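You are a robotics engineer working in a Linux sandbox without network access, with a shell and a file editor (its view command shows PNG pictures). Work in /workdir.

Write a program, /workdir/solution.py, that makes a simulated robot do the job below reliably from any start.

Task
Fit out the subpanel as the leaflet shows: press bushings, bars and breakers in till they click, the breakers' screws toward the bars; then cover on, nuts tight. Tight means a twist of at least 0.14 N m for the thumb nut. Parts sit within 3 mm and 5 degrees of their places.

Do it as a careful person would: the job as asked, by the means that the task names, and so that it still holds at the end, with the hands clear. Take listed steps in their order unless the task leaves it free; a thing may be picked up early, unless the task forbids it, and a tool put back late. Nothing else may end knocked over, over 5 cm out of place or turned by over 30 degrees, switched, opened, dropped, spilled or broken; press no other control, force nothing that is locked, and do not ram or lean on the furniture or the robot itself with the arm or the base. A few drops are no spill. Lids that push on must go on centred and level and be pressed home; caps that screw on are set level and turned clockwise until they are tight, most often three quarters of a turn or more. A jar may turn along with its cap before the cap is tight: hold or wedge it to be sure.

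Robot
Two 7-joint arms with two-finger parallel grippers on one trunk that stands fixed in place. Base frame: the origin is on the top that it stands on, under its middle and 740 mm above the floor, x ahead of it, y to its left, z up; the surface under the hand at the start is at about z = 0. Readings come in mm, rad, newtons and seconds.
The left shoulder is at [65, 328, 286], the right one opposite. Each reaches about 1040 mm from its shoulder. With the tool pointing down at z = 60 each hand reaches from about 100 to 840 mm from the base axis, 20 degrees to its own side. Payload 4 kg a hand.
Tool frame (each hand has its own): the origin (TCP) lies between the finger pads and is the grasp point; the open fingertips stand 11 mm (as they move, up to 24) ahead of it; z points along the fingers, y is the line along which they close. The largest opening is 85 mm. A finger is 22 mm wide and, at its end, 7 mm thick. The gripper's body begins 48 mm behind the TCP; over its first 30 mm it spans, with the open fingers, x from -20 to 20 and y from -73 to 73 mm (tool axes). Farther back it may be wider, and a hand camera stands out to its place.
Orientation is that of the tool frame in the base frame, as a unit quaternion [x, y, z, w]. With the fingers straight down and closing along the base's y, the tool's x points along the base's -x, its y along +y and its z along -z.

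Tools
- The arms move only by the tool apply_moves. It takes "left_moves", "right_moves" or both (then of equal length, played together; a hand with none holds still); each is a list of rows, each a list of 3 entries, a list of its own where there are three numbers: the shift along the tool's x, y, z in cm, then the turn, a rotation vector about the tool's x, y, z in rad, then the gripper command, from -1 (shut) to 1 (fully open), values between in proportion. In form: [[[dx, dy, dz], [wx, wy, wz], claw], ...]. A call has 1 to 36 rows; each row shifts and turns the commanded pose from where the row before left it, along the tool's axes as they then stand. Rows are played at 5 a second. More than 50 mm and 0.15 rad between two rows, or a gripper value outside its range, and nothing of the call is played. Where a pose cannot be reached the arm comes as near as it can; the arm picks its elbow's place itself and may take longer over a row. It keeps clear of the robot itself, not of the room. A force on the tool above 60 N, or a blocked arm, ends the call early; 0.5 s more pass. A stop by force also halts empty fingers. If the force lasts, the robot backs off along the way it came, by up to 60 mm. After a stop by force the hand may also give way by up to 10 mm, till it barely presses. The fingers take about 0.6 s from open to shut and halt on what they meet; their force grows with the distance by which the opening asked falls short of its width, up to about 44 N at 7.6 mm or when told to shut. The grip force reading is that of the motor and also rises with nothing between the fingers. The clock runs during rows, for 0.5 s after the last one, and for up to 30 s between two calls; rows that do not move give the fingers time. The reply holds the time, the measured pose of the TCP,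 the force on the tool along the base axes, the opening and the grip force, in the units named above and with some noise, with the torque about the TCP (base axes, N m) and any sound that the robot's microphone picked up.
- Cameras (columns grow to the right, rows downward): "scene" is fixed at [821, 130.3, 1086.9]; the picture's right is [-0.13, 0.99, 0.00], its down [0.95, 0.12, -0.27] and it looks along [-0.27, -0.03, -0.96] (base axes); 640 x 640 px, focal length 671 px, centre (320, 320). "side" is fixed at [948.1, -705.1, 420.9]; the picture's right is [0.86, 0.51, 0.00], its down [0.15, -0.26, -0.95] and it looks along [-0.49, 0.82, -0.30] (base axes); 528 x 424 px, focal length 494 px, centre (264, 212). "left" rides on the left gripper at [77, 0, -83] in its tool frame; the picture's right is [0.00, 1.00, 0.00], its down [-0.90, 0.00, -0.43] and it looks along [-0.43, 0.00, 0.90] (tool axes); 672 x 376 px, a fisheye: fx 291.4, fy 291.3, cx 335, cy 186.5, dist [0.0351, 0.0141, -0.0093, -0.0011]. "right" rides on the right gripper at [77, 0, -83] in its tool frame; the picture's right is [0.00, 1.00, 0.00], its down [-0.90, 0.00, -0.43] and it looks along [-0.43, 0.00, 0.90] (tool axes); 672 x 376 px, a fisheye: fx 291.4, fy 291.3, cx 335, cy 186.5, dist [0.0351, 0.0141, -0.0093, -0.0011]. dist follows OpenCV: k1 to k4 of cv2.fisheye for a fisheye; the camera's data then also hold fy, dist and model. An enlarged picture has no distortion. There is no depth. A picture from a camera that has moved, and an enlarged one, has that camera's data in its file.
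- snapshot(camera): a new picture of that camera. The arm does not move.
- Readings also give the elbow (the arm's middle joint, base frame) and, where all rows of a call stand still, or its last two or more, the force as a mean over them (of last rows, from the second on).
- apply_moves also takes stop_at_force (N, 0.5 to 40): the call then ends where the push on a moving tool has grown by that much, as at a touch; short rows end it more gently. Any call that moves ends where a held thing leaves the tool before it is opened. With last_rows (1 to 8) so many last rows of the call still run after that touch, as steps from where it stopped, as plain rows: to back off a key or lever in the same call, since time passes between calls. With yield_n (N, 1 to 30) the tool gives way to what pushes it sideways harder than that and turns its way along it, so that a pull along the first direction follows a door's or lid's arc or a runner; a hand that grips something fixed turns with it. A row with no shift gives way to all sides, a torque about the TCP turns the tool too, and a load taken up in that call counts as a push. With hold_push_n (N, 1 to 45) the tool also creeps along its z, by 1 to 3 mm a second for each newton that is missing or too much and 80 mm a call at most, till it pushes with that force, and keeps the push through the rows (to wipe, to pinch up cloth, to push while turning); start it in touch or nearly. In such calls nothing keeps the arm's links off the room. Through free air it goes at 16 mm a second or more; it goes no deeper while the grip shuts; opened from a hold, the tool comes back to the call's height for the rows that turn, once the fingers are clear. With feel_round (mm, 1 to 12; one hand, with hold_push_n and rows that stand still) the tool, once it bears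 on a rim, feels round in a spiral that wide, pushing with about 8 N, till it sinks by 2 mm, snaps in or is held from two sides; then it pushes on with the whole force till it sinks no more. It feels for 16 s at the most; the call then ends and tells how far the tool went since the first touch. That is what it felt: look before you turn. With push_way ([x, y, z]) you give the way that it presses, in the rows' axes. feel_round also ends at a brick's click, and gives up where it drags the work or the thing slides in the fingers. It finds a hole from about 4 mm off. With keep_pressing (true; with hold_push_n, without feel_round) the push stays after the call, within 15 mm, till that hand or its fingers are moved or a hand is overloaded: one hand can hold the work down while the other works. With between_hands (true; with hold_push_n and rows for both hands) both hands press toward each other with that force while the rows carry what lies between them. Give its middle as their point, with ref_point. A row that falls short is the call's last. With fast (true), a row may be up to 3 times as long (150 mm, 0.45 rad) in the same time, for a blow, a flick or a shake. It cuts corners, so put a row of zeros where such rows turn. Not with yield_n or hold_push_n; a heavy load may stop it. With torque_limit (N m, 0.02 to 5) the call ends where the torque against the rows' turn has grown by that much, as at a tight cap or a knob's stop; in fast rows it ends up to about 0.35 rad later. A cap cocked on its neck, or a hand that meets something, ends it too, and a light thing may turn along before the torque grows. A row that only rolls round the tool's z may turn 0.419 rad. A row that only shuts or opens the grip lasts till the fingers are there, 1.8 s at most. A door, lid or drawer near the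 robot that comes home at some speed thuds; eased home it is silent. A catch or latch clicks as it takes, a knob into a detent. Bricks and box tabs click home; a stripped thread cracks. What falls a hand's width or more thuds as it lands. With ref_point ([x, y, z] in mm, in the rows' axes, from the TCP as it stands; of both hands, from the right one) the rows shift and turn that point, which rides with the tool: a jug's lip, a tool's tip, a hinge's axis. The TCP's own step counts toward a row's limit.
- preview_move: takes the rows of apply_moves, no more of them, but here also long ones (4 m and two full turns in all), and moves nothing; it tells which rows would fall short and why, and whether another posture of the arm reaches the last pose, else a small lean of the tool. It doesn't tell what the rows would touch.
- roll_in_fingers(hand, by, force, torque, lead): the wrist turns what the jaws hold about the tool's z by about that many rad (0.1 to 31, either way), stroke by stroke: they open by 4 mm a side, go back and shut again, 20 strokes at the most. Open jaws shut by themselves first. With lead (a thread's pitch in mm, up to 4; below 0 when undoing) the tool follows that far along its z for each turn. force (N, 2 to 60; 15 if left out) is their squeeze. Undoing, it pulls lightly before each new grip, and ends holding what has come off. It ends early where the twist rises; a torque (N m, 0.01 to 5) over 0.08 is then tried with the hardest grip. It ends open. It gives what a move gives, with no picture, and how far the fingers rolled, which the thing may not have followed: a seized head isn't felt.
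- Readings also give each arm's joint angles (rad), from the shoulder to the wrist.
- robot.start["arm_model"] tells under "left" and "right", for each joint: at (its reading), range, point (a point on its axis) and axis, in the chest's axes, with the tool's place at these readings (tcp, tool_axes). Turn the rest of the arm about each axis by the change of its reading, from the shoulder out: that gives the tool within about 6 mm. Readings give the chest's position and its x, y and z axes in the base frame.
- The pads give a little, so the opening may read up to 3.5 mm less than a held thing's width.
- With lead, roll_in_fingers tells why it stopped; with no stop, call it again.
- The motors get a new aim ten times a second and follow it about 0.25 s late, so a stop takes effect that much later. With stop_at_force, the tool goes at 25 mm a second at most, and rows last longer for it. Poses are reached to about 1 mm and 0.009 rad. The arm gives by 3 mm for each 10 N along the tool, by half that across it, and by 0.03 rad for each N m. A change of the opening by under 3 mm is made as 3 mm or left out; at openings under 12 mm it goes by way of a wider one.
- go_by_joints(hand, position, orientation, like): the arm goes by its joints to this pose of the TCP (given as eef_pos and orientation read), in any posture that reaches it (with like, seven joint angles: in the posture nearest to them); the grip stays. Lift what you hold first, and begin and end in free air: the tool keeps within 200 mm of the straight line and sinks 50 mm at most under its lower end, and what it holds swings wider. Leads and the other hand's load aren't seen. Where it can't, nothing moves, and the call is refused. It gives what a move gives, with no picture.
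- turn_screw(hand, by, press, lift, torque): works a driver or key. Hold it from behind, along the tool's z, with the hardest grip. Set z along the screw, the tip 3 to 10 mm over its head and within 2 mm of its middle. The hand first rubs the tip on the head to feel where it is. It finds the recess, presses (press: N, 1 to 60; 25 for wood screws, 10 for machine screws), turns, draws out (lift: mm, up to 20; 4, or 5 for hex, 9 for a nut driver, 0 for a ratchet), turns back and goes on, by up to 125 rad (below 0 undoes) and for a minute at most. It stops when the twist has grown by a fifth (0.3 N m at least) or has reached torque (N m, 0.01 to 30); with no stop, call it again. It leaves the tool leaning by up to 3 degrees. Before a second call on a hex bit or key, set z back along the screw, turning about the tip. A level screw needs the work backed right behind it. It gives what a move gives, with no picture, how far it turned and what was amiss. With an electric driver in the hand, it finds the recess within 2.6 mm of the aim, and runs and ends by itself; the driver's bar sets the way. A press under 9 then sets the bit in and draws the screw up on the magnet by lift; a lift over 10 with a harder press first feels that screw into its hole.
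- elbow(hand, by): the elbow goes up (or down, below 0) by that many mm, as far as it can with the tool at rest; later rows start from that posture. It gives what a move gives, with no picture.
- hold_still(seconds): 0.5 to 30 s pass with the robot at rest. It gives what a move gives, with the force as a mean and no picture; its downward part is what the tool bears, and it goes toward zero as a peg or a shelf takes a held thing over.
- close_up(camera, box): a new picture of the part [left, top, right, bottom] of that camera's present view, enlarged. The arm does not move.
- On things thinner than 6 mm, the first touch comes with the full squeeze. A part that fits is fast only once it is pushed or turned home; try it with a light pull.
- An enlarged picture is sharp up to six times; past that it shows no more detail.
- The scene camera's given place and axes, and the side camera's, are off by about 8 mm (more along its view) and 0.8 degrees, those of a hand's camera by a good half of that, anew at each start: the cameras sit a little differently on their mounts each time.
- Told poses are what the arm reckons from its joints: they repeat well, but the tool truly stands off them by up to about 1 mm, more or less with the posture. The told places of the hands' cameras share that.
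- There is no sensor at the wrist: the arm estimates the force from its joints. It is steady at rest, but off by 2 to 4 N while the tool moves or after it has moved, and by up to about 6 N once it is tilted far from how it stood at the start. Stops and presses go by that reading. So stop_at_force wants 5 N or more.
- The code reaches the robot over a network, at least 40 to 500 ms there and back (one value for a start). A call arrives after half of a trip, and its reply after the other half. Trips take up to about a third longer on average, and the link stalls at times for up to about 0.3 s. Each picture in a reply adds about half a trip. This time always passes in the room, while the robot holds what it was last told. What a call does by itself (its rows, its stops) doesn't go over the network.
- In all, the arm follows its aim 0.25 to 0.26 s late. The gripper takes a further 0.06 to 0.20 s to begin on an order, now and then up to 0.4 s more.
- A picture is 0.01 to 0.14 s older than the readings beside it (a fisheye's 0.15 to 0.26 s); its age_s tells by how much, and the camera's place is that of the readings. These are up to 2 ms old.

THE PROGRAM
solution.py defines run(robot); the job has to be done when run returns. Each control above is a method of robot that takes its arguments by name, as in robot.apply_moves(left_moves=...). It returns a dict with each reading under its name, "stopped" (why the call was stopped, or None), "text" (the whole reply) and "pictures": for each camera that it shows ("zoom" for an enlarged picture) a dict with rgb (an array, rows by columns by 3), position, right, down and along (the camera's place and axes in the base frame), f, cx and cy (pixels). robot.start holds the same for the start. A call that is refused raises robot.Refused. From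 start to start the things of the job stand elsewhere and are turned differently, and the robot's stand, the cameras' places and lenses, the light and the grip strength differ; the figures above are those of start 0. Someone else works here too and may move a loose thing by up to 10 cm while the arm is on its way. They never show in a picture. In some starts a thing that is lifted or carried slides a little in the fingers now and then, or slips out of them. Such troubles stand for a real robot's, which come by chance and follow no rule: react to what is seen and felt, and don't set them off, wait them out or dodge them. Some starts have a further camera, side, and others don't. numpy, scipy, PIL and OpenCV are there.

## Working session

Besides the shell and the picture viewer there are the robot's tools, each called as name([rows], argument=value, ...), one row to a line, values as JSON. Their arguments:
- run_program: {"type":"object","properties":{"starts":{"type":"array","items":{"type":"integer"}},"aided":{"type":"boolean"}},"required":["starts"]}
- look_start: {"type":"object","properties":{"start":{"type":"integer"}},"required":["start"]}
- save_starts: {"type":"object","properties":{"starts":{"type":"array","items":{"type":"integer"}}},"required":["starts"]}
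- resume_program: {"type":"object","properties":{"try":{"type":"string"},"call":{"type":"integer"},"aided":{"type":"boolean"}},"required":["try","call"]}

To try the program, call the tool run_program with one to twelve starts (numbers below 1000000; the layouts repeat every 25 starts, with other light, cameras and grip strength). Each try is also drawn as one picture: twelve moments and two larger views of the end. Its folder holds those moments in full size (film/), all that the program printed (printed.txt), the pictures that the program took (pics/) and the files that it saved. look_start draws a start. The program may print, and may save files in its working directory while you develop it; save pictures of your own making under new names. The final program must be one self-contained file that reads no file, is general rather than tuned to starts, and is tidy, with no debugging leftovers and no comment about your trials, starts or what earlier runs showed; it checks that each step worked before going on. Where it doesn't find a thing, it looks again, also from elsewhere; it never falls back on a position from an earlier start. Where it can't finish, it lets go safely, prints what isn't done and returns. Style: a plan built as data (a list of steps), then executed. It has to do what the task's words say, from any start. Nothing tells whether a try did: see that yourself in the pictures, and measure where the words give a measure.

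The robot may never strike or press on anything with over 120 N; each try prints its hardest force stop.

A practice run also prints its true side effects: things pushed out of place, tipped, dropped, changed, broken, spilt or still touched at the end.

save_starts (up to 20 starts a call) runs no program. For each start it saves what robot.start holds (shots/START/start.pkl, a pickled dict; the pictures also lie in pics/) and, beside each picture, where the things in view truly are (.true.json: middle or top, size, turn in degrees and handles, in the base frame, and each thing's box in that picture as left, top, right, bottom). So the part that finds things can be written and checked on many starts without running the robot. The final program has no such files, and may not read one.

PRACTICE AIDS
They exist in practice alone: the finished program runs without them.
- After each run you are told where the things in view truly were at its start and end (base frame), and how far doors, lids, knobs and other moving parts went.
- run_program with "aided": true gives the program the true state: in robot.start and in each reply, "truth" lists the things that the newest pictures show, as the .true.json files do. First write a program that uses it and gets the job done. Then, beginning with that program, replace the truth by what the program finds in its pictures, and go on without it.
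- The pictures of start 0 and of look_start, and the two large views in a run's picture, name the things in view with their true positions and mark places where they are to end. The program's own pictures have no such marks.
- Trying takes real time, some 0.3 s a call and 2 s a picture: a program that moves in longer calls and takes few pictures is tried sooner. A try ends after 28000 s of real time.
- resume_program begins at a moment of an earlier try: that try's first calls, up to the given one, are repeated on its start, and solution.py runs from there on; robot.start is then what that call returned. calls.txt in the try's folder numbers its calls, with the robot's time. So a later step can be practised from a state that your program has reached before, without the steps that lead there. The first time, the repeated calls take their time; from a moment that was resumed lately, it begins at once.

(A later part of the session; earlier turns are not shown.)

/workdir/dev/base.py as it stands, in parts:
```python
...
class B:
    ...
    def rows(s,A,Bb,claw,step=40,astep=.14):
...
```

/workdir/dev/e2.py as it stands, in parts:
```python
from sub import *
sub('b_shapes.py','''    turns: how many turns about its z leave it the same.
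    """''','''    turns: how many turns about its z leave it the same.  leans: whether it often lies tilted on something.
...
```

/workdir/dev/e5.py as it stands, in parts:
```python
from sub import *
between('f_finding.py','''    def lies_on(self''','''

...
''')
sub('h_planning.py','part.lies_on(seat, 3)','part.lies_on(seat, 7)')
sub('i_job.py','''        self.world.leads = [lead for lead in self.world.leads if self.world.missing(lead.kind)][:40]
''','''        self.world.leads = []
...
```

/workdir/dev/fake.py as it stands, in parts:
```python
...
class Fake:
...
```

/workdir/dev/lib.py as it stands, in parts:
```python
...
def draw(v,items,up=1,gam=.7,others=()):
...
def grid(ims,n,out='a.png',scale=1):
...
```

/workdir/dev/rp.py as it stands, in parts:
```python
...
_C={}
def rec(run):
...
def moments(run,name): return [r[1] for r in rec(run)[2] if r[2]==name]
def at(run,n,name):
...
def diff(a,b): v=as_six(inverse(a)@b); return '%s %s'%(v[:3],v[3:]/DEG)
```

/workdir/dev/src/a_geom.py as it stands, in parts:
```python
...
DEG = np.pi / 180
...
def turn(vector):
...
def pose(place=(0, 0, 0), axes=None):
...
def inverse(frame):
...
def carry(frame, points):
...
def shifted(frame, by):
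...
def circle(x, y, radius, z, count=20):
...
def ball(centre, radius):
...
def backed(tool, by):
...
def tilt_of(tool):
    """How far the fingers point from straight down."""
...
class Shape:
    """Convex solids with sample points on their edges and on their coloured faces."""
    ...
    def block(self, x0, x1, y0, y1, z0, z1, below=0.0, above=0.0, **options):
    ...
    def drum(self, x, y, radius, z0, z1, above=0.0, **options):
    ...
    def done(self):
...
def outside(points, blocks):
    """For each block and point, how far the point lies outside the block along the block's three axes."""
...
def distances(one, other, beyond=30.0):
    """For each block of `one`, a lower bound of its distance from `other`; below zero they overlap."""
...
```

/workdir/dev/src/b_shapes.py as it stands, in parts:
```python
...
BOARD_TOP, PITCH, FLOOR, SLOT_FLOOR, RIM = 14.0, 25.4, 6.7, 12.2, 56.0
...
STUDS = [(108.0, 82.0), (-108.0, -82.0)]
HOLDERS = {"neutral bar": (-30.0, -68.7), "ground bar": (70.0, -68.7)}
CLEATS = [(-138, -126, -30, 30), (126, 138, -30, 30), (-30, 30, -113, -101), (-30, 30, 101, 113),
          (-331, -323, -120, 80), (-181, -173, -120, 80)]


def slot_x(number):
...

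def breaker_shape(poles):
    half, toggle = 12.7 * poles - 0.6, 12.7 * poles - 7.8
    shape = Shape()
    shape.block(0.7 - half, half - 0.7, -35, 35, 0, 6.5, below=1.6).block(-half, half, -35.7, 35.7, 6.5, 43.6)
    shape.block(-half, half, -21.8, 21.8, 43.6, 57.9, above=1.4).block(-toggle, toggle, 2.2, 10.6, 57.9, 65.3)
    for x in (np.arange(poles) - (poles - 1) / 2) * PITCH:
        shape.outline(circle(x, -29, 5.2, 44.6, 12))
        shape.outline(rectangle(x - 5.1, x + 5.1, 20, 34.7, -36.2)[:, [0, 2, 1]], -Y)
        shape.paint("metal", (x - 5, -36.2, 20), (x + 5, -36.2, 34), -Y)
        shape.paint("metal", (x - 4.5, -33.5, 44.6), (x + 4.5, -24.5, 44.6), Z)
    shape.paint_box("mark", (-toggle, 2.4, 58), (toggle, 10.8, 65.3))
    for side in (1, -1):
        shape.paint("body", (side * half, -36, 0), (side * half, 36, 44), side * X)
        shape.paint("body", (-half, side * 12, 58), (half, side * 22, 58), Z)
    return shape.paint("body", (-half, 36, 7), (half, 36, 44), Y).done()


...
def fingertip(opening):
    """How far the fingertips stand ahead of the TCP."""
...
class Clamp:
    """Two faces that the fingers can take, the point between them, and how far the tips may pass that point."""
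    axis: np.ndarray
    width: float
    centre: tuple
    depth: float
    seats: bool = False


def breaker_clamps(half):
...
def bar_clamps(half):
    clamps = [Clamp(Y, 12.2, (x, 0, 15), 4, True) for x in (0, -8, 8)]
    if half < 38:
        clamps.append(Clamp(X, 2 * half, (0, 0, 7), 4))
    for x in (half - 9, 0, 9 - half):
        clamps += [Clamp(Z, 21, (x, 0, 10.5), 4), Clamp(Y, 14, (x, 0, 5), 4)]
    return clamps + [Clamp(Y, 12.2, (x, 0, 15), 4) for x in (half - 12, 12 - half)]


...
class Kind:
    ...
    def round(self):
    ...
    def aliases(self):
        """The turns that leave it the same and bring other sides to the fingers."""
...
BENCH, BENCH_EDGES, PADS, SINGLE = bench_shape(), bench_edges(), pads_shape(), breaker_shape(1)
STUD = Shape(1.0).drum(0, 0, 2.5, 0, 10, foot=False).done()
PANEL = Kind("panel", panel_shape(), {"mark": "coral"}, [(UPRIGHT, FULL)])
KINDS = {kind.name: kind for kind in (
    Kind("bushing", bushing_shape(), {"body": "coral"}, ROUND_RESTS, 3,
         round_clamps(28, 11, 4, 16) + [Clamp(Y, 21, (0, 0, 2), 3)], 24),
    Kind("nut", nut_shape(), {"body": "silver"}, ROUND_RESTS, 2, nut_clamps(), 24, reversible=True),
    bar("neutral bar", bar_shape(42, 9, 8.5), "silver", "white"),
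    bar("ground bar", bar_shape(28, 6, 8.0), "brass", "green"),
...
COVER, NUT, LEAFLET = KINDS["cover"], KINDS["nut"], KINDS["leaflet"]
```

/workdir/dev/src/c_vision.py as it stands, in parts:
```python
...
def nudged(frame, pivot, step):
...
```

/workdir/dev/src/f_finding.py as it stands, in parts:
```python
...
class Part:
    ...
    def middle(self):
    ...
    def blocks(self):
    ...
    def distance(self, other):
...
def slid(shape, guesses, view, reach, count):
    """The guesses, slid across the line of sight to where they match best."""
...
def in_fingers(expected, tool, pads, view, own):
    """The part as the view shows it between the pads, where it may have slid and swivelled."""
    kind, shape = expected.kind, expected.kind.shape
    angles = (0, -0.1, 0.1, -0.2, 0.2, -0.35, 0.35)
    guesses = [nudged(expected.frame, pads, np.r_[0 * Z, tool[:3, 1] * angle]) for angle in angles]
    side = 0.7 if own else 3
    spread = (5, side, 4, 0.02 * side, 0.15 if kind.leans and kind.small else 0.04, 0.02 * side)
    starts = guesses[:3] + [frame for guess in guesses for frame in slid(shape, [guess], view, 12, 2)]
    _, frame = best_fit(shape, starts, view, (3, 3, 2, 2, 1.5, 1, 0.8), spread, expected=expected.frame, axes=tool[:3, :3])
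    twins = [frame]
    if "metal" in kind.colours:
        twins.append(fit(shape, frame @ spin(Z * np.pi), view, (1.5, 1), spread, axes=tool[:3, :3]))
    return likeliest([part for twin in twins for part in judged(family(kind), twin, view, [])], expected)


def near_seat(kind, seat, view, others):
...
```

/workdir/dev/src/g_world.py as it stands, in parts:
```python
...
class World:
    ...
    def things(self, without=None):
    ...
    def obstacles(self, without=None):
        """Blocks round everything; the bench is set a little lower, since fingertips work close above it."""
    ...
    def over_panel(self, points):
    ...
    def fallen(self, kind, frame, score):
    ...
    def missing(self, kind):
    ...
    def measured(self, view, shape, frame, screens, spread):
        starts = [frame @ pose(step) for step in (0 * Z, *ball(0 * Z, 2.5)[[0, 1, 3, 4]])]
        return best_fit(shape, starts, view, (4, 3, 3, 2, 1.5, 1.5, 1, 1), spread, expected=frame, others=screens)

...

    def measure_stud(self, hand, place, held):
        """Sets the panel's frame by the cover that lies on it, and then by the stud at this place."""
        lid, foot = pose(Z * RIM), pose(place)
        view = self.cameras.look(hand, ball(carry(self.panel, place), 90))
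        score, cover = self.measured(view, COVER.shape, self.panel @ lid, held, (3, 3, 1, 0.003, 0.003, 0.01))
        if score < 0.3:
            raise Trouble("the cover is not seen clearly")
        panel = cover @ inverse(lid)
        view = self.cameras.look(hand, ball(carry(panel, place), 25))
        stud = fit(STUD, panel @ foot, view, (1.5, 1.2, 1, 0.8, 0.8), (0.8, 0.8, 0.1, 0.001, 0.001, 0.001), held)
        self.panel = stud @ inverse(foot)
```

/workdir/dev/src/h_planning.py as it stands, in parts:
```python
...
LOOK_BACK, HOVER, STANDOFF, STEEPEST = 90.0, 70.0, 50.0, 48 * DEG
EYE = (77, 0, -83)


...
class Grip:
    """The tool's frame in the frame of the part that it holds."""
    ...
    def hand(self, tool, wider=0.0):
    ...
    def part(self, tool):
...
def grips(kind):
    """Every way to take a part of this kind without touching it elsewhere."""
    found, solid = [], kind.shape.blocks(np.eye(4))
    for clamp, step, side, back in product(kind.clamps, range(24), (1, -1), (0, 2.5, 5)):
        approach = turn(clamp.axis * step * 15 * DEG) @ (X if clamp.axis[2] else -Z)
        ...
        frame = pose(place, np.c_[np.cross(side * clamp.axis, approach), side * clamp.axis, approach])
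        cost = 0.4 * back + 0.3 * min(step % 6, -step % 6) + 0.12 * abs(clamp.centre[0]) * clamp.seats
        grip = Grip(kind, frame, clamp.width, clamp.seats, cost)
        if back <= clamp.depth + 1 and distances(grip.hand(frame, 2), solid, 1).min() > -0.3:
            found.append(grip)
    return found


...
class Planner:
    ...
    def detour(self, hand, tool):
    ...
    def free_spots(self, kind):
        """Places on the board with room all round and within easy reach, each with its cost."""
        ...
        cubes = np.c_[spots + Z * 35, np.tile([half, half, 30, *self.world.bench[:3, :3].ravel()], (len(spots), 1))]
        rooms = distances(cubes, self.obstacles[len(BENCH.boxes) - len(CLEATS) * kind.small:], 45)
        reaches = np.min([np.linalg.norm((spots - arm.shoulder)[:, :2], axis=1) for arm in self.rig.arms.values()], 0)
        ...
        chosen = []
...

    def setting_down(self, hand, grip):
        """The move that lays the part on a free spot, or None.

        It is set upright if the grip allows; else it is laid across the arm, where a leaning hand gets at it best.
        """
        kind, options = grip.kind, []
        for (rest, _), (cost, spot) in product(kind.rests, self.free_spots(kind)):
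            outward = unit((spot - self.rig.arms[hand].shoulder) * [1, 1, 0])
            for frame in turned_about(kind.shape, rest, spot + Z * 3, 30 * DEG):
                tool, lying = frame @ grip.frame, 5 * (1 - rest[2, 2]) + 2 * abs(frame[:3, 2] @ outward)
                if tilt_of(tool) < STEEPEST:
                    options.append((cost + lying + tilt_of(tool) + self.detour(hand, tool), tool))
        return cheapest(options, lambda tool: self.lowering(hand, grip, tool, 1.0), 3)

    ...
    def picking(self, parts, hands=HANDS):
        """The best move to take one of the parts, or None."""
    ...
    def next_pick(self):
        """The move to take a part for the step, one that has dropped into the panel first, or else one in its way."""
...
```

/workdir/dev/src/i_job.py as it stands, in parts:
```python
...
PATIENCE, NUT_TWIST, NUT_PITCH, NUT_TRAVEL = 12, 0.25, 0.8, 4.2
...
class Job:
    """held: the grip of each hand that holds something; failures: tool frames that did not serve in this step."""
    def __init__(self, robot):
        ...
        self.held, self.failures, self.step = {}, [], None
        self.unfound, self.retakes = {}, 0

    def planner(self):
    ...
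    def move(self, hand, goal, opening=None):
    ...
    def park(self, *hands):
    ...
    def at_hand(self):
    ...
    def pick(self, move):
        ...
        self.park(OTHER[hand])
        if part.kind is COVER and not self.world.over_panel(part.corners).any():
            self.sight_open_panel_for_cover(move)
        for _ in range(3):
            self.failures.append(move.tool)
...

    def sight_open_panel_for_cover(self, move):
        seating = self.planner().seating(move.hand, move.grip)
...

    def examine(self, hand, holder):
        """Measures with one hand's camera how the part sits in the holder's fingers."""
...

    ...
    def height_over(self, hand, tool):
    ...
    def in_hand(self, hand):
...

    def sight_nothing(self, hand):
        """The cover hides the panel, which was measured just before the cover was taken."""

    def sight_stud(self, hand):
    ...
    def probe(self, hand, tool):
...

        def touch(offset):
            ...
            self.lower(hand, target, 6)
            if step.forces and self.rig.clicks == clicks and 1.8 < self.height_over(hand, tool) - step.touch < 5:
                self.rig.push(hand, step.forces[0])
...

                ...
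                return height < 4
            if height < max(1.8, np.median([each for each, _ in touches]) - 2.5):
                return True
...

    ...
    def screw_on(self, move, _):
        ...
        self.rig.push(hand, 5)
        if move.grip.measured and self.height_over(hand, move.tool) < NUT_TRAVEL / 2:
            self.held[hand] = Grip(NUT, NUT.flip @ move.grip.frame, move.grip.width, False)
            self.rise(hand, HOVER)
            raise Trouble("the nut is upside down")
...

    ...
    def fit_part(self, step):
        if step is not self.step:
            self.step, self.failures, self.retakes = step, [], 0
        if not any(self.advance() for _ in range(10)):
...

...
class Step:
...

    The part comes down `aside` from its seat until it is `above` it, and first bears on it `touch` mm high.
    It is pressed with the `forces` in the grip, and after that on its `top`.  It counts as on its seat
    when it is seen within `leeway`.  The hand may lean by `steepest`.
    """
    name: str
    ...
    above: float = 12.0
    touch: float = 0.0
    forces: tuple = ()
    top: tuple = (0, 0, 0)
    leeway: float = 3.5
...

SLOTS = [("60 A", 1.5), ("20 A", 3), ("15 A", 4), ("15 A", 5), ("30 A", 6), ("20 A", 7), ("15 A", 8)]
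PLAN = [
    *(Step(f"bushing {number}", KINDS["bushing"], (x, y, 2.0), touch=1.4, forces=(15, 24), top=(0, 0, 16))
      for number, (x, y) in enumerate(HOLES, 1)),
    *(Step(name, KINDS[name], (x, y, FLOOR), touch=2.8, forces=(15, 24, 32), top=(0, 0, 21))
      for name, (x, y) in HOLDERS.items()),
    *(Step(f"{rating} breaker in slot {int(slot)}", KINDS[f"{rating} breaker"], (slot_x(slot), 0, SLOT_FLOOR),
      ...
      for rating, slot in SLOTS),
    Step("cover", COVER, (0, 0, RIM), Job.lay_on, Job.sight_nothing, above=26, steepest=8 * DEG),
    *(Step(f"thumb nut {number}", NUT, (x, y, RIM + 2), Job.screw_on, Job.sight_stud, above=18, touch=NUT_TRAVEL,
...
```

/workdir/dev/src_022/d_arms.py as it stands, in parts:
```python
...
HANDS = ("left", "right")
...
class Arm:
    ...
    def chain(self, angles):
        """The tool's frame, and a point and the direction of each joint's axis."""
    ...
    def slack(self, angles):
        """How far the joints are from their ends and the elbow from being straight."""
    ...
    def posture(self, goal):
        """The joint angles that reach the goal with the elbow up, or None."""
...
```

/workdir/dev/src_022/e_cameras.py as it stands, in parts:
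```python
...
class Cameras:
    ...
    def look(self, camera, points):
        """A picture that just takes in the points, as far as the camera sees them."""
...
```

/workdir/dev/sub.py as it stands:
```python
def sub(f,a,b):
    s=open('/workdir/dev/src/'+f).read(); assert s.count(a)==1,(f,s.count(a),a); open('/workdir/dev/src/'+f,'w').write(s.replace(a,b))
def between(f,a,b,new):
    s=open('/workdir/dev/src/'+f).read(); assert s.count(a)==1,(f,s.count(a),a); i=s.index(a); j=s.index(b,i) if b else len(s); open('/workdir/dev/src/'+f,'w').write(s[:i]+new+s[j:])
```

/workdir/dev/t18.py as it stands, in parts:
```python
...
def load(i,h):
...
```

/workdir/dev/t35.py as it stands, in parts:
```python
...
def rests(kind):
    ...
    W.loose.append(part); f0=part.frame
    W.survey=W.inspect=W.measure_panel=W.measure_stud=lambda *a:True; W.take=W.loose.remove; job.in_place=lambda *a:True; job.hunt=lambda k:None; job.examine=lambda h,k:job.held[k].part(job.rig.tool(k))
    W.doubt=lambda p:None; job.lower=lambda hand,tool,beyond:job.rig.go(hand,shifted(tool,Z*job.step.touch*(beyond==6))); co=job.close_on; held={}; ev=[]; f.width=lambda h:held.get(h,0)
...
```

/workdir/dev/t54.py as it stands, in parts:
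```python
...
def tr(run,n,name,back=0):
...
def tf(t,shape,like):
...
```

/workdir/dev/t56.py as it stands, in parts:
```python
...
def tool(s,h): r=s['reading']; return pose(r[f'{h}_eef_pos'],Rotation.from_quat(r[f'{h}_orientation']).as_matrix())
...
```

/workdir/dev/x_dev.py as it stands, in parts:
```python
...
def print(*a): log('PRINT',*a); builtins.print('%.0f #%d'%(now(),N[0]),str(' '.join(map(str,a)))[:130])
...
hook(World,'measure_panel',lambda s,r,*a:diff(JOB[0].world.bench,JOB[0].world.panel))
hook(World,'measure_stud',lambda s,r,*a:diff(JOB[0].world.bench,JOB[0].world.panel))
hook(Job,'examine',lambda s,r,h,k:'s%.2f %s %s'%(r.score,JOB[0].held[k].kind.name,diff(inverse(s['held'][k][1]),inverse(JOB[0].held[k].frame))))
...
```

```bash
cd /workdir/dev; rm -rf src_023; cp -r src src_023; python - <<'E'
from sub import *
# --- shapes
sub('b_shapes.py','''HOLDERS = {''','''SLOTS = [("60 A", 1.5), ("20 A", 3), ("15 A", 4), ("15 A", 5), ("30 A", 6), ("20 A", 7), ("15 A", 8)]
HOLDERS = {''')
sub('i_job.py','''SLOTS = [("60 A", 1.5), ("20 A", 3), ("15 A", 4), ("15 A", 5), ("30 A", 6), ("20 A", 7), ("15 A", 8)]
''','')
sub('b_shapes.py','''def breaker_shape(poles):
    half, toggle = 12.7 * poles - 0.6, 12.7 * poles - 7.8
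    shape = Shape()
    shape.block(0.7 - half, half - 0.7, -35, 35, 0, 6.5, below=1.6).block(-half, half, -35.7, 35.7, 6.5, 43.6)
    shape.block(-half, half, -21.8, 21.8, 43.6, 57.9, above=1.4).block(-toggle, toggle, 2.2, 10.6, 57.9, 65.3)
''','''def add_nose(shape, poles, x=0.0, z=0.0):
    """Adds a breaker's nose and toggle; gives their half widths."""
    half, toggle = 12.7 * poles - 0.6, 12.7 * poles - 7.8
    shape.block(x - half, x + half, -21.8, 21.8, z + 43.6, z + 57.9, above=1.4)
    shape.block(x - toggle, x + toggle, 2.2, 10.6, z + 57.9, z + 65.3)
    return half, toggle


def row_shape():
    """What the cover's window shows of the breakers."""
    shape = Shape(1.5)
    for rating, slot in SLOTS:
        add_nose(shape, 2 if rating == "60 A" else 1, slot_x(slot), SLOT_FLOOR)
    return shape.done()


def breaker_shape(poles):
    shape = Shape()
    half, toggle = add_nose(shape, poles)
    shape.block(0.7 - half, half - 0.7, -35, 35, 0, 6.5, below=1.6).block(-half, half, -35.7, 35.7, 6.5, 43.6)
''')
sub('b_shapes.py','''STUD = Shape(1.0).drum(0, 0, 2.5, 0, 10, foot=False).done()''','''ROW, STUD = row_shape(), Shape(1.0).drum(0, 0, 2.5, 0, 10, foot=False).done()''')
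sub('b_shapes.py','''    if half < 38:
        clamps.append(Clamp(X, 2 * half, (0, 0, 7), 4))
''','''    clamps += [Clamp(X, 2 * half, (0, 0, z), 4, cost=abs(z - 7) / 8) for z in (7, -2, 12, 16) if half < 38]
    clamps.append(Clamp(X, 2 * half - 4.8, (0, 0, 21.5), 4, cost=3))
''')
sub('b_shapes.py','''    depth: float
    seats: bool = False
''','''    depth: float
    seats: bool = False
    cost: float = 0.0
''')
sub('h_planning.py','''        cost = 0.4 * back + 0.3 * min(step % 6, -step % 6) + 0.12 * abs(clamp.centre[0]) * clamp.seats
        grip = Grip(kind, frame, clamp.width, clamp.seats, cost)
        if back <= clamp.depth + 1 and distances(grip.hand(frame, 2), solid, 1).min() > -0.3:
            found.append(grip)
''','''        cost = clamp.cost + 0.4 * back + 0.3 * min(step % 6, -step % 6) + 0.12 * abs(clamp.centre[0]) * clamp.seats
        grip = Grip(kind, frame, clamp.width, clamp.seats, cost)
        pad = carry(frame, PAD + (0, side * (clamp.width / 2 - 1.2), fingertip(clamp.width)))
        touched = (outside(pad, solid).max(2) < 0).any(0).mean()
        if back <= clamp.depth + 1 and touched > 0.05 and distances(grip.hand(frame, 2), solid, 1).min() > -0.3:
            found.append(grip)
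''')
sub('h_planning.py','''EYE = (77, 0, -83)
''','''EYE, PAD = (77, 0, -83), np.array(list(product(range(-10, 11, 2), [0], range(-21, 0, 2))))
''')
sub('h_planning.py','''    """Every way to take a part of this kind without touching it elsewhere."""''','''    """Every way to take a part of this kind with enough of the pads, without touching it elsewhere."""''')
# --- row measurement
sub('g_world.py','''    def measure_stud(self''','''    def measure_row(self, hand, held):
        """Sets the panel's frame by the breakers, as far as they show through the cover's window."""
        view = self.cameras.look(hand, carry(self.panel, ROW.corners))
        screens = [part.screen for part in self.loose] + held
        score, frame = self.measured(view, ROW, self.panel, screens, (3, 3, 0.7, 0.002, 0.002, 0.01))
        if score > 0.35:
            self.panel = frame

    def measure_stud(self''')
# --- in fingers
between('f_finding.py','''    guesses = [nudged(expected.frame, pads, np.r_[0 * Z''','''    twins = [frame]''','''    side = 0.7 if own else 3
    spread = (5, side, 4, 0.02 * side, 0.15 if kind.leans and kind.small else 0.04, 0.02 * side)
    best = partial(best_fit, shape, view=view, reaches=(3, 3, 2, 2, 1.5, 1, 0.8), spread=spread,
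                   expected=expected.frame, axes=tool[:3, :3])
    guesses = [nudged(expected.frame, pads, np.r_[0 * Z, tool[:3, 1] * angle]) for angle in angles]
    guesses += [shifted(expected.frame, tool[:3, 2] * by) for by in (6, 12)]
    _, frame = best(guesses[:3] + [frame for guess in guesses for frame in slid(shape, [guess], view, 12, 2)])
    if kind.leans:
        _, frame = best([shifted(frame, tool[:3, 0] * by) for by in (0, -3, 3, -6, 6)])
''')
E
cat > t57.py <<'E'
"""cover: relative error with the row measured through the window"""
from rp import *
import rp
from t54 import tr,tf
ims=[]
for run in sys.argv[1:]:
    try: S=rec(run)[2]
    except Exception as e: continue
    for i,r in enumerate(S):
        s=r[4]
        if s['step']!='cover' or r[2]!='examine': continue
        j=at(run,r[1],'examine'); h=r[3][0]; tool=j.rig.tool(h); W=j.world; t0=time.time()
        try: seen=j.examine(h,h)
        except Trouble as e: print(run,e); continue
        v=j.views[-1]; old=tool@inverse(S[i+1][4]['held'][h][1]); P0=W.panel
        sc,P=W.measured(v,ROW,P0,[seen.screen],(3,3,.7,.002,.002,.01))
        nxt=next((q for q in S[i+1:] if q[2] in('let_go','examine')),None); o=''
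        if nxt and nxt[2]=='let_go':
            q=nxt[4]['reading']; T=pose(q[f'{h}_eef_pos'],Rotation.from_quat(q[f'{h}_orientation']).as_matrix())
            e0=carry(inverse(P0),(T@inverse(tool)@old)[:3,3]); e1=carry(inverse(P),(T@inverse(tool)@seen.frame)[:3,3])
            if np.abs(e0[:2]).max()<20: o='seated off: old %s new %s'%(e0-Z*RIM,e1-Z*RIM)
        t=tr(run,r[1]+1,'cover')
        print(run,r[1],'s%.2f'%seen.score,'vs true',diff(seen.frame,tf(t,COVER.shape,seen.frame))[:17] if t else '','row %.2f'%sc,diff(P0,P)[:17],o,'%.1fs'%(time.time()-t0),flush=True)
        ims.append(cv2.resize(draw(v,[(COVER.shape,seen.frame),(ROW,P)],others=[seen.screen][:0]),(500,500)))
    rp._C.clear()
grid(ims[:6],3)
E
OMP_NUM_THREADS=1 python t57.py 023_start{16,2,3,17,15,12,9,13,14} 021_start{8,10,11,18,19,21,3} 022_start{2,14,20} 2>&1 | cut -c1-200
```

```text
023_start16 574 s0.84 vs true [2.8 0.9 0.6] [-0 row 0.57 [-3.  -1.8  0. ]  seated off: old [-2.5 -1.5 -1.7] new [ 0.5  0.3 -1.7] 1.4s
023_start2 593 s0.86 vs true [0.7 1.6 0.7] [-0 row 0.75 [ 1.3 -3.7 -0.5]   1.3s
023_start2 651 s0.83 vs true [ 0.2  2.2 -0. ]  row 0.77 [ 1.3 -3.8 -0.5]   1.4s
023_start2 739 s0.66 vs true [-1.2  1.5 -0.5]  row 0.65 [ 3.2 -0.1  0.1]   1.3s
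023_start2 797 s0.77 vs true [-0.9  1.7 -1. ]  row 0.69 [ 3.3 -0.5  0.3]   1.3s
023_start2 873 s0.84 vs true [-0.4 -0.2 -0.7]  row 0.74 [ 3.4 -0.1 -0.2]  seated off: old [ 2.3 -0.3  0.5] new [-1.  -0.2  0.7] 1.3s
023_start3 536 s0.88 vs true [-1.2 -0.3  0.2]  row 0.81 [-0.8 -0.7 -0.1]   1.4s
023_start3 594 s0.88 vs true [-0.7 -1.   0.4]  row 0.82 [-0.3 -0.9 -0.1]   1.5s
023_start3 677 s0.85 vs true [ 1.3 -0.1 -0.2]  row 0.82 [-0.4 -0.7 -0.5]  seated off: old [ 0.4 -0.4 -0.9] new [ 0.8  0.3 -0.3] 1.3s
023_start17 592 s0.82 vs true [1.4 1.2 0.5] [ 0 row 0.65 [-0.8 -2.2  0.1]  seated off: old [-1.  -1.9 -2.2] new [-0.2  0.4 -2.4] 1.3s
023_start15 523 s0.79 vs true [-2.   0.3  1. ]  row 0.67 [ 1.4  2.7 -0.8]  seated off: old [ 1.2  1.  -0.1] new [ 0.4 -0.8 -0.6] 1.2s
023_start12 609 s0.87 vs true [ 1.2 -0.7 -0.1]  row 0.78 [ 0.5 -1.6  0.2]  seated off: old [-0.7 -1.1 -0.6] new [-1.2  0.5 -0.8] 1.3s
023_start9 494 s0.88 vs true [ 0.4 -0.2  0.6]  row 0.78 [-0.7 -0.8 -0.3]  seated off: old [ 0.1 -0.9 -0.6] new [ 0.8 -0.1 -0.3] 1.4s
023_start13 500 s0.85 vs true [-1.3  0.7  1.5]  row 0.75 [ 0.5  0.8 -0.3]  seated off: old [-0.1  0.1 -1.4] new [ 1.2 -0.6 -1.1] 1.4s
023_start14 506 s0.74 vs true [-0.1  0.4  0.4]  row 0.79 [ 1.2  1.  -1. ]  seated off: old [ 0.   0.6 -0.6] new [-1.2 -0.3  0.3] 1.5s
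021_start8 586 s0.89 vs true [-0.1 -0.2  0.6]  row 0.81 [-1.4  0.1 -0.3]  seated off: old [-0.6 -0.4 -0.7] new [ 0.8 -0.5 -0.3] 1.4s
021_start10 532 s0.82 vs true [-0.3 -2.2  1.3]  row 0.73 [-0.6  0.1 -0.3]  seated off: old [ 0.4  0.1 -0.3] new [ 1.   0.  -0.1] 1.2s
021_start11 651 s0.83 vs true [-1.7  0.6  1.2]  row 0.65 [1.3 0.4 0.6] [ 0 seated off: old [ 0.7  0.5 -0.5] new [-0.2 -0.1 -1.2] 1.2s
021_start18 518 s0.82 vs true [-1.2 -0.1  0.4]  row 0.73 [0.1 0.1 0. ] [ 0 seated off: old [ 0.9 -0.2 -0.2] new [ 0.8 -0.5  0. ] 1.2s
021_start19 659 s0.87 vs true [ 2.1 -0.1  0.8]  row 0.80 [-0.6 -1.2 -0.5]  seated off: old [-0.3 -1.4 -0.7] new [ 0.2 -0.1 -0.1] 1.4s
021_start21 749 s0.84 vs true [-0.6 -1.7  1. ]  row 0.75 [-0.3  1.6 -0.2]  seated off: old [ 0.5  1.6 -1.1] new [ 0.8 -0.  -0.9] 1.3s
021_start3 594 s0.88 vs true [-0.3 -0.8  0.2]  row 0.82 [-0.3 -0.2 -0.1]  seated off: old [-0.1  0.1 -0.3] new [ 0.3  0.3 -0.2] 1.3s
022_start2 1199 s0.85 vs true [ 3.  -0.3  1. ]  row 0.73 [ 0.6  0.3 -0.8]  seated off: old [-0.  -0.2 -1.6] new [-0.6 -0.5 -0.7] 1.3s
022_start14 770 s0.72 vs true [0.2 1.2 0. ] [-0 row 0.79 [0.3 0.8 0.5] [ 0 seated off: old [-2.2 -0.9  1.1] new [-0.6 -0.8 -1.7] 1.3s
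022_start20 817 s0.85 vs true [ 1.5 -0.1  1.4]  row 0.75 [ 1.8 -1.5 -0.6]  seated off: old [ 0.8 -1.2 -1.2] new [-1.   0.4 -0.6] 1.3s
```

```bash
cd /workdir/dev; cat > t58.py <<'E'
from rp import *
import rp
from t54 import tr,tf
E=[]
for run in sys.argv[1:]:
    _,R,S=rec(run)
    for i,r in enumerate(S):
        s=r[4]
        if s['step']!='cover' or r[2]!='examine': continue
        j=at(run,r[1],'examine'); h=r[3][0]; tool=j.rig.tool(h); W=j.world
        seen=j.examine(h,h); v=j.views[-1]; P0=W.panel
        sc,P=W.measured(v,ROW,P0,[seen.screen],(3,3,.7,.002,.002,.01))
        T=R[r[1]+1][3]['truth']; B=[carry(inverse(P),t['centre']) for t in T if 'breaker' in t['name']]
        if not B: continue
        xs=np.array([slot_x(k) for _,k in SLOTS]); eb=np.mean([b-[xs[np.abs(xs-b[0]).argmin()],0,SLOT_FLOOR+32.65] for b in B],0)
        ec=np.array([t for t in T if 'cover' in t['name']][0]['centre'])-seen.middle
        e=tool[:3,:3].T@(ec-P[:3,:3]@eb); side=np.sign((inverse(tool)@seen.frame)[1,3]); E.append(e*[1,side,1]); print(len(B),E[-1],end='; ')
    rp._C.clear()
print('\n',np.mean(E,0),np.std(E,0))
E
OMP_NUM_THREADS=1 python t58.py 023_start{16,2,3,17,15,12,9,13,14} 021_start{8,10,11,18,19,21,3} 022_start{2,14,20} 2>&1 | cut -c1-900
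```

```text
7 [ 0.3  0.5 -0.6]; 7 [ 0.7  0.2 -0.1]; 7 [1.1 0.5 0.6]; 7 [-0.9  1.1  0.1]; 7 [-1.   0.7  0.3]; 7 [-0.6 -0.3  0.5]; 7 [ 1.  -0.4  0.2]; 7 [ 0.7  0.9 -0. ]; 7 [0.2 0.2 0.1]; 7 [-0.2 -0.2 -0.9]; 7 [ 0.3  0.9 -1. ]; 7 [-0.2  0.9 -0.3]; 7 [-0.8  0.4 -0.2]; 7 [ 1.4  0.  -1. ]; 7 [0.2 0.4 0.7]; 7 [-0.2  0.9 -0.2]; 7 [ 0.5 -0.2  0.1]; 7 [ 0.3  0.2 -0.7]; 7 [0.4 0.6 0.1]; 7 [-1.2 -0.2 -0.1]; 7 [ 0.6 -0.2 -0.2]; 7 [0.4 0.6 0.4]; 7 [ 0.8 -0.7 -0.5]; 7 [-1.5  0.4 -1. ]; 7 [ 0.4 -0.5  0.2]; 
 [ 0.1  0.3 -0.1] [0.7 0.5 0.5]
```

View /workdir/dev/a.png

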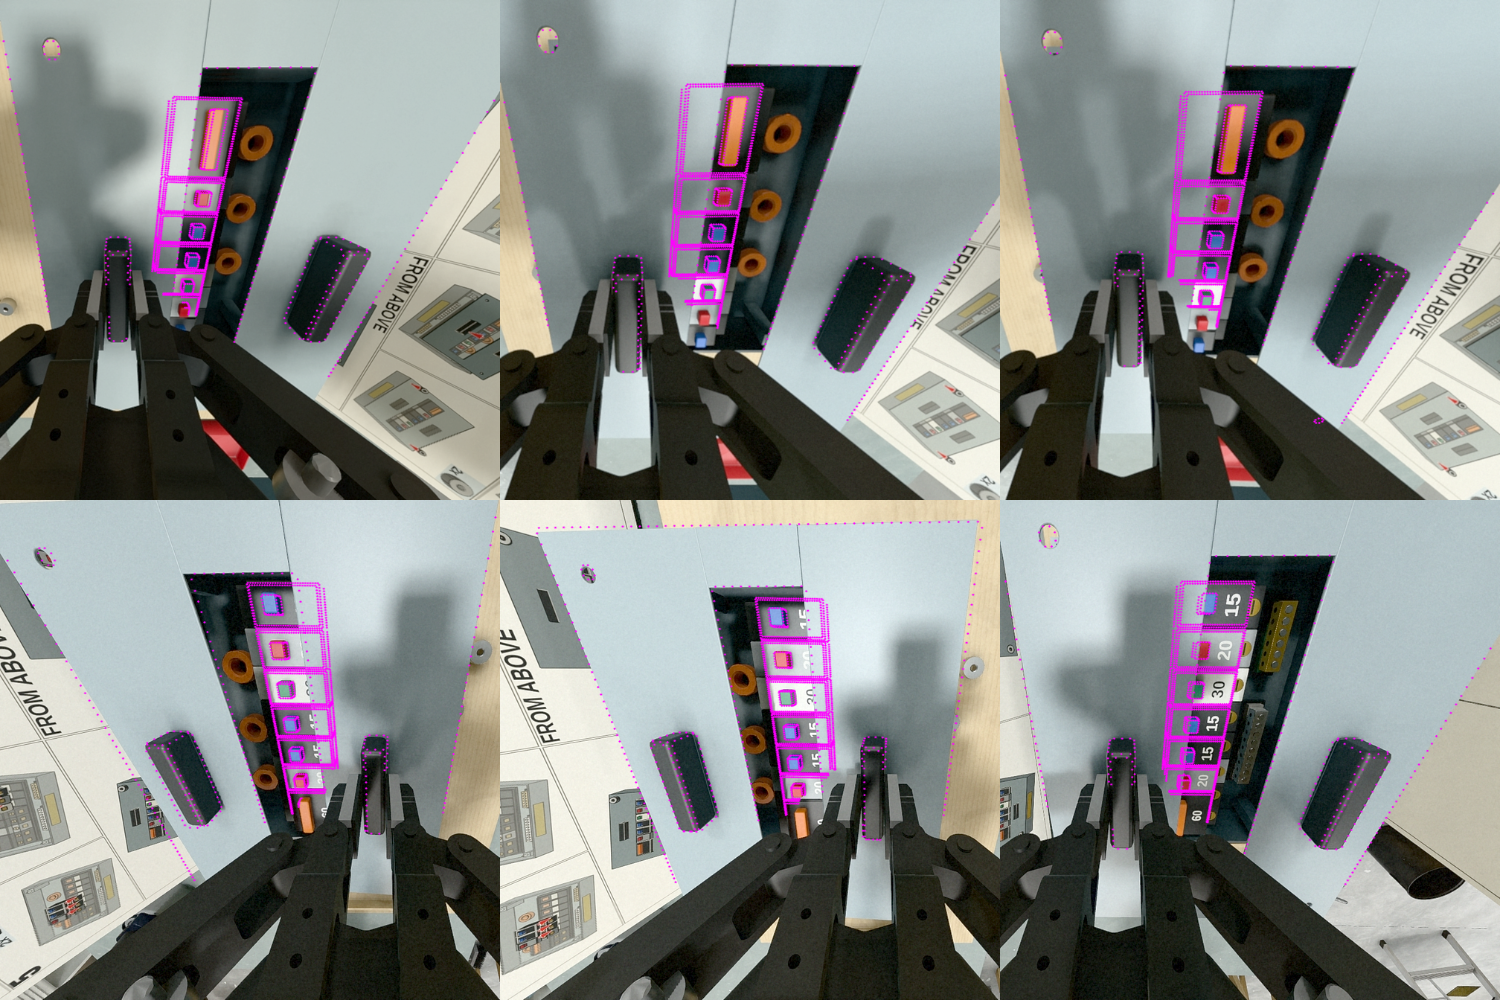

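```bash
cd /workdir/dev; grep -n "sight_nothing\|sight_open_panel_for_cover\|measure_row\|self.flipped" src/*.py; python - <<'E'
from sub import *
sub('g_world.py','''        starts = [frame @ pose(step) for step in (0 * Z, *ball(0 * Z, 2.5)[[0, 1, 3, 4]])]
''','''        starts = [frame @ pose(step) for step in (0 * Z, *circle(0, 0, 2.5, 0, 4), *circle(0, 0, 5, 0, 4))]
''')
sub('i_job.py','''        if part.kind is COVER and not self.world.over_panel(part.corners).any():
            self.sight_open_panel_for_cover(move)
''','')
between('i_job.py','''    def sight_open_panel_for_cover(self, move):''','''    def examine(self''','')
sub('i_job.py','''    def sight_nothing(self, hand):
        """The cover hides the panel, which was measured just before the cover was taken."""
''','''    def sight_row(self, hand):
        self.world.measure_row(hand, self.in_hand(hand))
''')
sub('i_job.py','''Job.lay_on, Job.sight_nothing, above=26, steepest=8 * DEG),''','''Job.lay_on, Job.sight_row, above=26, play=6, steepest=8 * DEG),''')
sub('i_job.py','''    touch: float = 0.0
''','''    touch: float = 0.0
    play: float = 1.8
''')
sub('i_job.py','''    The part comes down `aside` from its seat until it is `above` it, and first bears on it `touch` mm high.
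    It is pressed with the `forces` in the grip, and after that on its `top`.  It counts as on its seat
    when it is seen within `leeway`.  The hand may lean by `steepest`.
''','''    The part comes down `aside` from its seat until it is `above` it, and first bears on it `touch` mm high,
    or up to `play` higher.  It is pressed with the `forces` in the grip, and after that on its `top`.
    It counts as on its seat when it is seen within `leeway`.  The hand may lean by `steepest`.
''')
sub('i_job.py','''self.rig.clicks == clicks and 1.8 < self.height_over''','''self.rig.clicks == clicks and step.play < self.height_over''')
sub('i_job.py','''            if height < max(1.8, np.median(''','''            if height < max(step.play, np.median(''')
# nut: height test is trusted once a step
sub('i_job.py','''        self.unfound, self.retakes = {}, 0
''','''        self.unfound, self.retakes, self.turned_over = {}, 0, False
''')
sub('i_job.py','''self.step, self.failures, self.retakes = step, [], 0''','''self.step, self.failures, self.retakes, self.turned_over = step, [], 0, False''')
sub('i_job.py','''        if move.grip.measured and self.height_over(hand, move.tool) < NUT_TRAVEL / 2:
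            self.held[hand] = Grip(NUT, NUT.flip @ move.grip.frame, move.grip.width, False)
''','''        if move.grip.measured and not self.turned_over and self.height_over(hand, move.tool) < 0.35 * NUT_TRAVEL:
            self.held[hand], self.turned_over = Grip(NUT, NUT.flip @ move.grip.frame, move.grip.width, False), True
''')
# the cover goes back onto its rails
sub('b_shapes.py','''          (-331, -323, -120, 80), (-181, -173, -120, 80)]
''','''          (-331, -323, -120, 80), (-181, -173, -120, 80)]
COVER_REST = pose((-252, -20, 12), turn(Z * np.pi / 2))
''')
sub('h_planning.py','''self.obstacles[len(BENCH.boxes) - len(CLEATS) * kind.small:], 45)''','''self.obstacles[len(BENCH.boxes) - len(CLEATS):], 45)''')
sub('h_planning.py','''        It is set upright if the grip allows; else it is laid across the arm, where a leaning hand gets at it best.
        """
        kind, options = grip.kind, []
        for (rest, _), (cost, spot) in product(kind.rests, self.free_spots(kind)):
''','''        It is set upright if the grip allows; else it is laid across the arm, where a leaning hand gets at it best.
        The cover goes back onto its rails.
        """
        kind, options = grip.kind, []
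        if kind is COVER:
            tools = [self.world.bench @ COVER_REST @ same @ grip.frame for same in kind.symmetries]
            options = [(self.detour(hand, tool), tool) for tool in tools]
        for (rest, _), (cost, spot) in product(kind.rests, self.free_spots(kind) if kind.small else ()):
''')
E
sed -i 's/W.measure_panel=W.measure_stud=/W.measure_panel=W.measure_row=W.measure_stud=/' fake.py t34.py t35.py t50.py
sed -i "s/^hook(World,'measure_stud'/hook(World,'measure_row',lambda s,r,*a:diff(JOB[0].world.bench,JOB[0].world.panel))\nhook(World,'measure_stud'/" x_dev.py
cat > t59.py <<'E'
from rp import *
for run,n in (('023_start22',225),('023_start23',230),('023_start23',204),('023_start24',177),('023_start3',206),('023_start16',197),('023_start14',189),('023_start15',202),('023_start13',200),('023_start17',200)):
    ms=[m for m in moments(run,'next_pick') if [r for r in rec(run)[2] if r[1]==m][-1][4]['step']=='ground bar']
    n=min(ms,key=lambda m:abs(m-n)); j=at(run,n,'next_pick'); t=time.time(); m=j.planner().next_pick()
    print(run,n,m and '%s %s w%.0f tilt%.0f cost%.1f grip at %s'%(m.hand,m.part.kind.name,m.grip.width,tilt_of(m.tool)/DEG,m.cost,m.grip.frame[:3,3]),'%.0fs'%(time.time()-t),flush=True)
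for run in ('023_start2','023_start3'):
    n=moments(run,'set_down')[-1]; j=at(run,n,'set_down'); h=j.args[0]; m=j.planner().setting_down(h,j.held[h]); print(run,j.held[h].kind.name,m and (m.cost,j.held[h].part(m.tool).middle))
E
OMP_NUM_THREADS=1 python t59.py
```

```text
src/g_world.py:247:    def measure_row(self, hand, held):
src/i_job.py:189:            self.sight_open_panel_for_cover(move)
src/i_job.py:212:    def sight_open_panel_for_cover(self, move):
src/i_job.py:295:    def sight_nothing(self, hand):
src/i_job.py:555:    Step("cover", COVER, (0, 0, RIM), Job.lay_on, Job.sight_nothing, above=26, steepest=8 * DEG),
023_start22 225 None 1s
023_start23 230 left ground bar w56 tilt11 cost12.5 grip at [ 0.  15.5  7.9] 2s
023_start23 204 left ground bar w56 tilt11 cost13.6 grip at [ 0.  15.5  7.9] 1s
023_start24 177 left ground bar w56 tilt4 cost16.3 grip at [ 0. 16. 12.] 2s
023_start3 206 left ground bar w56 tilt4 cost8.6 grip at [ 0. 16.  7.] 1s
023_start16 197 left ground bar w56 tilt19 cost18.0 grip at [ 0.  20.3  3.4] 1s
023_start14 189 left ground bar w21 tilt16 cost12.8 grip at [-24.9  22.   10.5] 2s
023_start15 202 right ground bar w12 tilt0 cost4.3 grip at [ 0.   0.  35.5] 0s
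023_start13 185 right ground bar w21 tilt36 cost12.0 grip at [33.4 14.4 10.5] 2s
023_start17 203 left ground bar w56 tilt23 cost11.1 grip at [ 0.  16.  -2.2] 2s
023_start2 cover (np.float64(1.1004533729482904), array([ 283.9, -146.4,   36. ]))
023_start3 cover (np.float64(1.2039575259063855), array([ 452.5, -201.4,   36. ]))
```

```bash
cd /workdir/dev; cat > t52.py <<'E'
from rp import *
from collections import Counter
for run,n in (('023_start22',225),('023_start24',177),('023_start16',197)):
    n=min(moments(run,'next_pick'),key=lambda m:abs(m-n)); j=at(run,n,'next_pick'); W=j.world; p=j.at_hand()[0]; P=j.planner(); around=W.obstacles(p); rows=[]; arm=j.rig.arms['left']
    for same,g in product(range(len(p.kind.aliases)),grips(p.kind)):
        tool=p.frame@p.kind.aliases[same]@g.frame
        if tilt_of(tool)>=60*DEG or g.width<30 or same: continue
        d=distances(g.hand(tool,9),around,5).min()
        qs=[arm.posture(t) for t in (tool,backed(tool,LOOK_BACK),shifted(tool,Z*80))]
        if qs[0] is not None and d>-3: rows.append((round(g.width),round(tilt_of(tool)/DEG),carry(g.frame,Z*fingertip(g.width)).round().astype(int).tolist()[1:],float(round(d,1)),[None if q is None else float(round(arm.slack(q),2)) for q in qs],int(np.argmin(np.minimum(qs[0]-arm.range[:,0],arm.range[:,1]-qs[0])))))
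    print(run,len(rows)); [print('   ',r) for r in sorted(rows,key=lambda r:-r[3])[:12]]
print(arm.range)
E
OMP_NUM_THREADS=1 python t52.py
```

```text
023_start22 0
023_start24 68
    (56, 11, [-1, 16], 5.0, [0.12, 0.11, 0.1], 6)
    (56, 11, [1, 16], 5.0, [0.12, 0.11, 0.1], 6)
    (56, 11, [-1, 16], 5.0, [1.09, 1.09, 1.08], 3)
    (56, 11, [1, 16], 5.0, [1.09, 1.09, 1.08], 3)
    (56, 4, [-4, 16], 5.0, [0.05, 0.05, 0.05], 6)
    (56, 4, [-2, 16], 5.0, [0.05, 0.05, 0.05], 6)
    (56, 4, [-4, 16], 5.0, [0.72, 0.61, 0.66], 5)
    (56, 4, [-2, 16], 5.0, [0.72, 0.6, 0.65], 5)
    (51, 4, [-2, 22], 5.0, [0.05, 0.05, 0.05], 6)
    (51, 4, [1, 22], 5.0, [0.05, 0.05, 0.05], 6)
    (51, 4, [-2, 22], 5.0, [0.68, 0.57, 0.62], 5)
    (51, 4, [1, 22], 5.0, [0.68, 0.56, 0.61], 5)
023_start16 24
    (56, 19, [-1, -2], 5.0, [0.28, 0.28, 0.19], 3)
    (56, 19, [1, -2], 5.0, [0.28, 0.28, 0.19], 3)
    (51, 4, [-2, 22], 5.0, [-0.04, None, None], 3)
    (51, 4, [1, 22], 5.0, [-0.04, None, None], 3)
    (51, 4, [-2, 22], 5.0, [-0.04, None, None], 3)
    (51, 4, [1, 22], 5.0, [-0.04, None, None], 3)
    (56, 19, [1, -2], 4.9, [0.28, 0.27, 0.19], 3)
    (51, 4, [-4, 22], 4.7, [-0.04, None, None], 3)
    (51, 4, [-4, 22], 4.7, [-0.03, None, None], 3)
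    (56, 19, [-4, -3], 3.9, [0.28, 0.28, 0.2], 3)
    (56, 19, [-1, 7], 2.8, [0.31, 0.3, 0.22], 3)
    (56, 19, [1, 7], 2.8, [0.31, 0.3, 0.22], 3)
[[-3.1  3.1]
 [-2.2  2.2]
 [-3.1  3.1]
 [ 0.   2.5]
 [-3.1  3.1]
 [-2.   2. ]
 [-3.1  3.1]]
```

```bash
cd /workdir/dev; cat > t52.py <<'E'
from rp import *
run,n='023_start22',225
j=at(run,n,'next_pick'); W=j.world; p=j.at_hand()[0]; around=W.obstacles(p); rows=[]; arm=j.rig.arms['left']; print(arm.shoulder,j.rig.arms['right'].shoulder,p.middle,p.frame[:3,0])
for g in grips(p.kind):
    tool=p.frame@g.frame
    if tilt_of(tool)>=65*DEG or g.width<30 or g.frame[0,1]<0: continue
    d=distances(g.hand(tool,9),around,5).min()
    w=[np.linalg.norm(tool[:3,3]-309.5*tool[:3,2]-a.shoulder).round() for a in j.rig.arms.values()]
    if min(w)<760 and d>-3: rows.append((round(g.width),round(tilt_of(tool)/DEG),carry(g.frame,Z*fingertip(g.width)).round().astype(int).tolist()[1:],float(round(d,1)),[int(x) for x in w]))
[print('   ',r) for r in sorted(rows,key=lambda r:-r[3])[:16]]
for q4 in (0,.1,.2,.3,.42,.5,.6): 
    T=arm.chain(np.array([0,.5,0,q4,0,1,0]))[0]; print(q4,np.linalg.norm(T[:3,3]-309.5*T[:3,2]-arm.shoulder).round(1),end='; ')
E
OMP_NUM_THREADS=1 python t52.py
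```

```text
[ 60.2 329.9 285.7] [  60.4 -330.1  285.7] [807.2  72.8   6.9] [ 0.8  0.5 -0. ]
    (56, 11, [-4, 17], -0.7, [748, 847])
    (56, 11, [-1, 16], -0.7, [748, 847])
    (56, 11, [1, 16], -0.7, [747, 848])
0 735.0; 0.1 734.1; 0.2 731.4; 0.3 727.0; 0.42 719.2; 0.5 712.7; 0.6 702.9; 
```

```bash
cd /workdir/dev; python - <<'E'
from sub import *
sub('b_shapes.py','''for z in (7, -2, 12, 16) if half < 38]
    clamps.append(Clamp(X, 2 * half - 4.8, (0, 0, 21.5), 4, cost=3))
''','''for z in (-7, -2, 7, 12, 16) if half < 38]
    clamps += [Clamp(X, 2 * half - 4.8, (0, 0, z), 4, cost=z / 7) for z in (21.5, 26, 30)]
''')
E
OMP_NUM_THREADS=1 python t59.py 2>&1 | head -4
cat > t60.py <<'E'
"""Can a bar be taken where it lies round the board's far corner?"""
from fake import *
rng=np.random.default_rng(int(sys.argv[1])); t00=time.time(); out=[]
while time.time()-t00<float(sys.argv[2]):
    i=rng.choice([0,1,2,4,5,6,7,9,13,16,17]); n=rng.choice([4,4,4,3]); st=PLAN[n]; kind=st.kind
    f=Fake(i); job=Job(f); M,P=pickle.load(open(f'../runs/012_start{i}/cal.pkl','rb')); W=job.world; job.park(*HANDS); W.panel=W.bench=P; job.step=st
    W.seats=[(s.kind,s.seat) for s in PLAN[:n]]
    for nm,fr,sc in pickle.load(open(f'../runs/012_start{i}/parts.pkl','rb')):
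        if KINDS[nm] is not kind and W.missing(KINDS[nm])>0: W.loose.append(Part(KINDS[nm],fr,sc))
    board=BENCH.blocks(P)[1:2]
    for _ in range(3000):
        A=turn(Z*rng.uniform(0,7))@kind.rests[int(rng.random()<.85)][0]; xy=rng.uniform([30,-270],[410,-100])
        part=W.fallen(kind,pose(carry(P,(*xy,0)),A)@pose(-kind.shape.middle),.7); d=distances(part.blocks,board).min()
        if part.middle[2]<12 and 0<d<8 and np.linalg.norm(part.middle[:2])<830 and all(part.distance(t)>0 for t in W.things()): break
    W.loose.append(part); t=time.time(); m=job.planner().picking([part]); fr=inverse(P)@part.frame
    reach=min(np.linalg.norm((part.middle-a.shoulder)[:2]) for a in job.rig.arms.values()); out.append((kind.name,m is not None))
    if not m: print(i,kind.name[:7],carry(fr,kind.shape.middle).round()[:2],'z',fr[:3,2],'gap %.0f reach %.0f'%(d,reach),'%.0fs'%(time.time()-t),flush=True)
from collections import Counter; print(Counter(out))
E
(OMP_NUM_THREADS=1 python t60.py 1 120 > o1.txt 2>&1 & OMP_NUM_THREADS=1 python t60.py 2 120 > o2.txt 2>&1; wait); cat o1.txt o2.txt
```

```text
023_start22 225 left ground bar w51 tilt26 cost18.6 grip at [ 0. 19. 15.] 2s
023_start23 230 left ground bar w56 tilt11 cost12.5 grip at [ 0.  15.5  7.9] 3s
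023_start23 204 left ground bar w56 tilt11 cost13.6 grip at [ 0.  15.5  7.9] 1s
023_start24 177 left ground bar w56 tilt4 cost16.3 grip at [ 0. 16. 12.] 3s
4 ground  [ 379. -129.] z [-0.98 -0.17 -0.07] gap 4 reach 514 0s
17 neutral [ 228. -242.] z [ 0.15  0.99 -0.07] gap 6 reach 762 0s
16 ground  [ 381. -185.] z [ 0.94  0.35 -0.07] gap 2 reach 775 0s
Counter({('ground bar', True): 47, ('neutral bar', True): 10, ('ground bar', False): 2, ('neutral bar', False): 1})
17 ground  [ 394. -106.] z [-0.58 -0.81 -0.07] gap 7 reach 717 0s
9 neutral [ 379. -165.] z [-1.   -0.04 -0.07] gap 6 reach 549 0s
16 ground  [ 378. -152.] z [ 0.99  0.1  -0.07] gap 4 reach 745 0s
Counter({('ground bar', True): 53, ('neutral bar', True): 13, ('ground bar', False): 2, ('neutral bar', False): 1})
```

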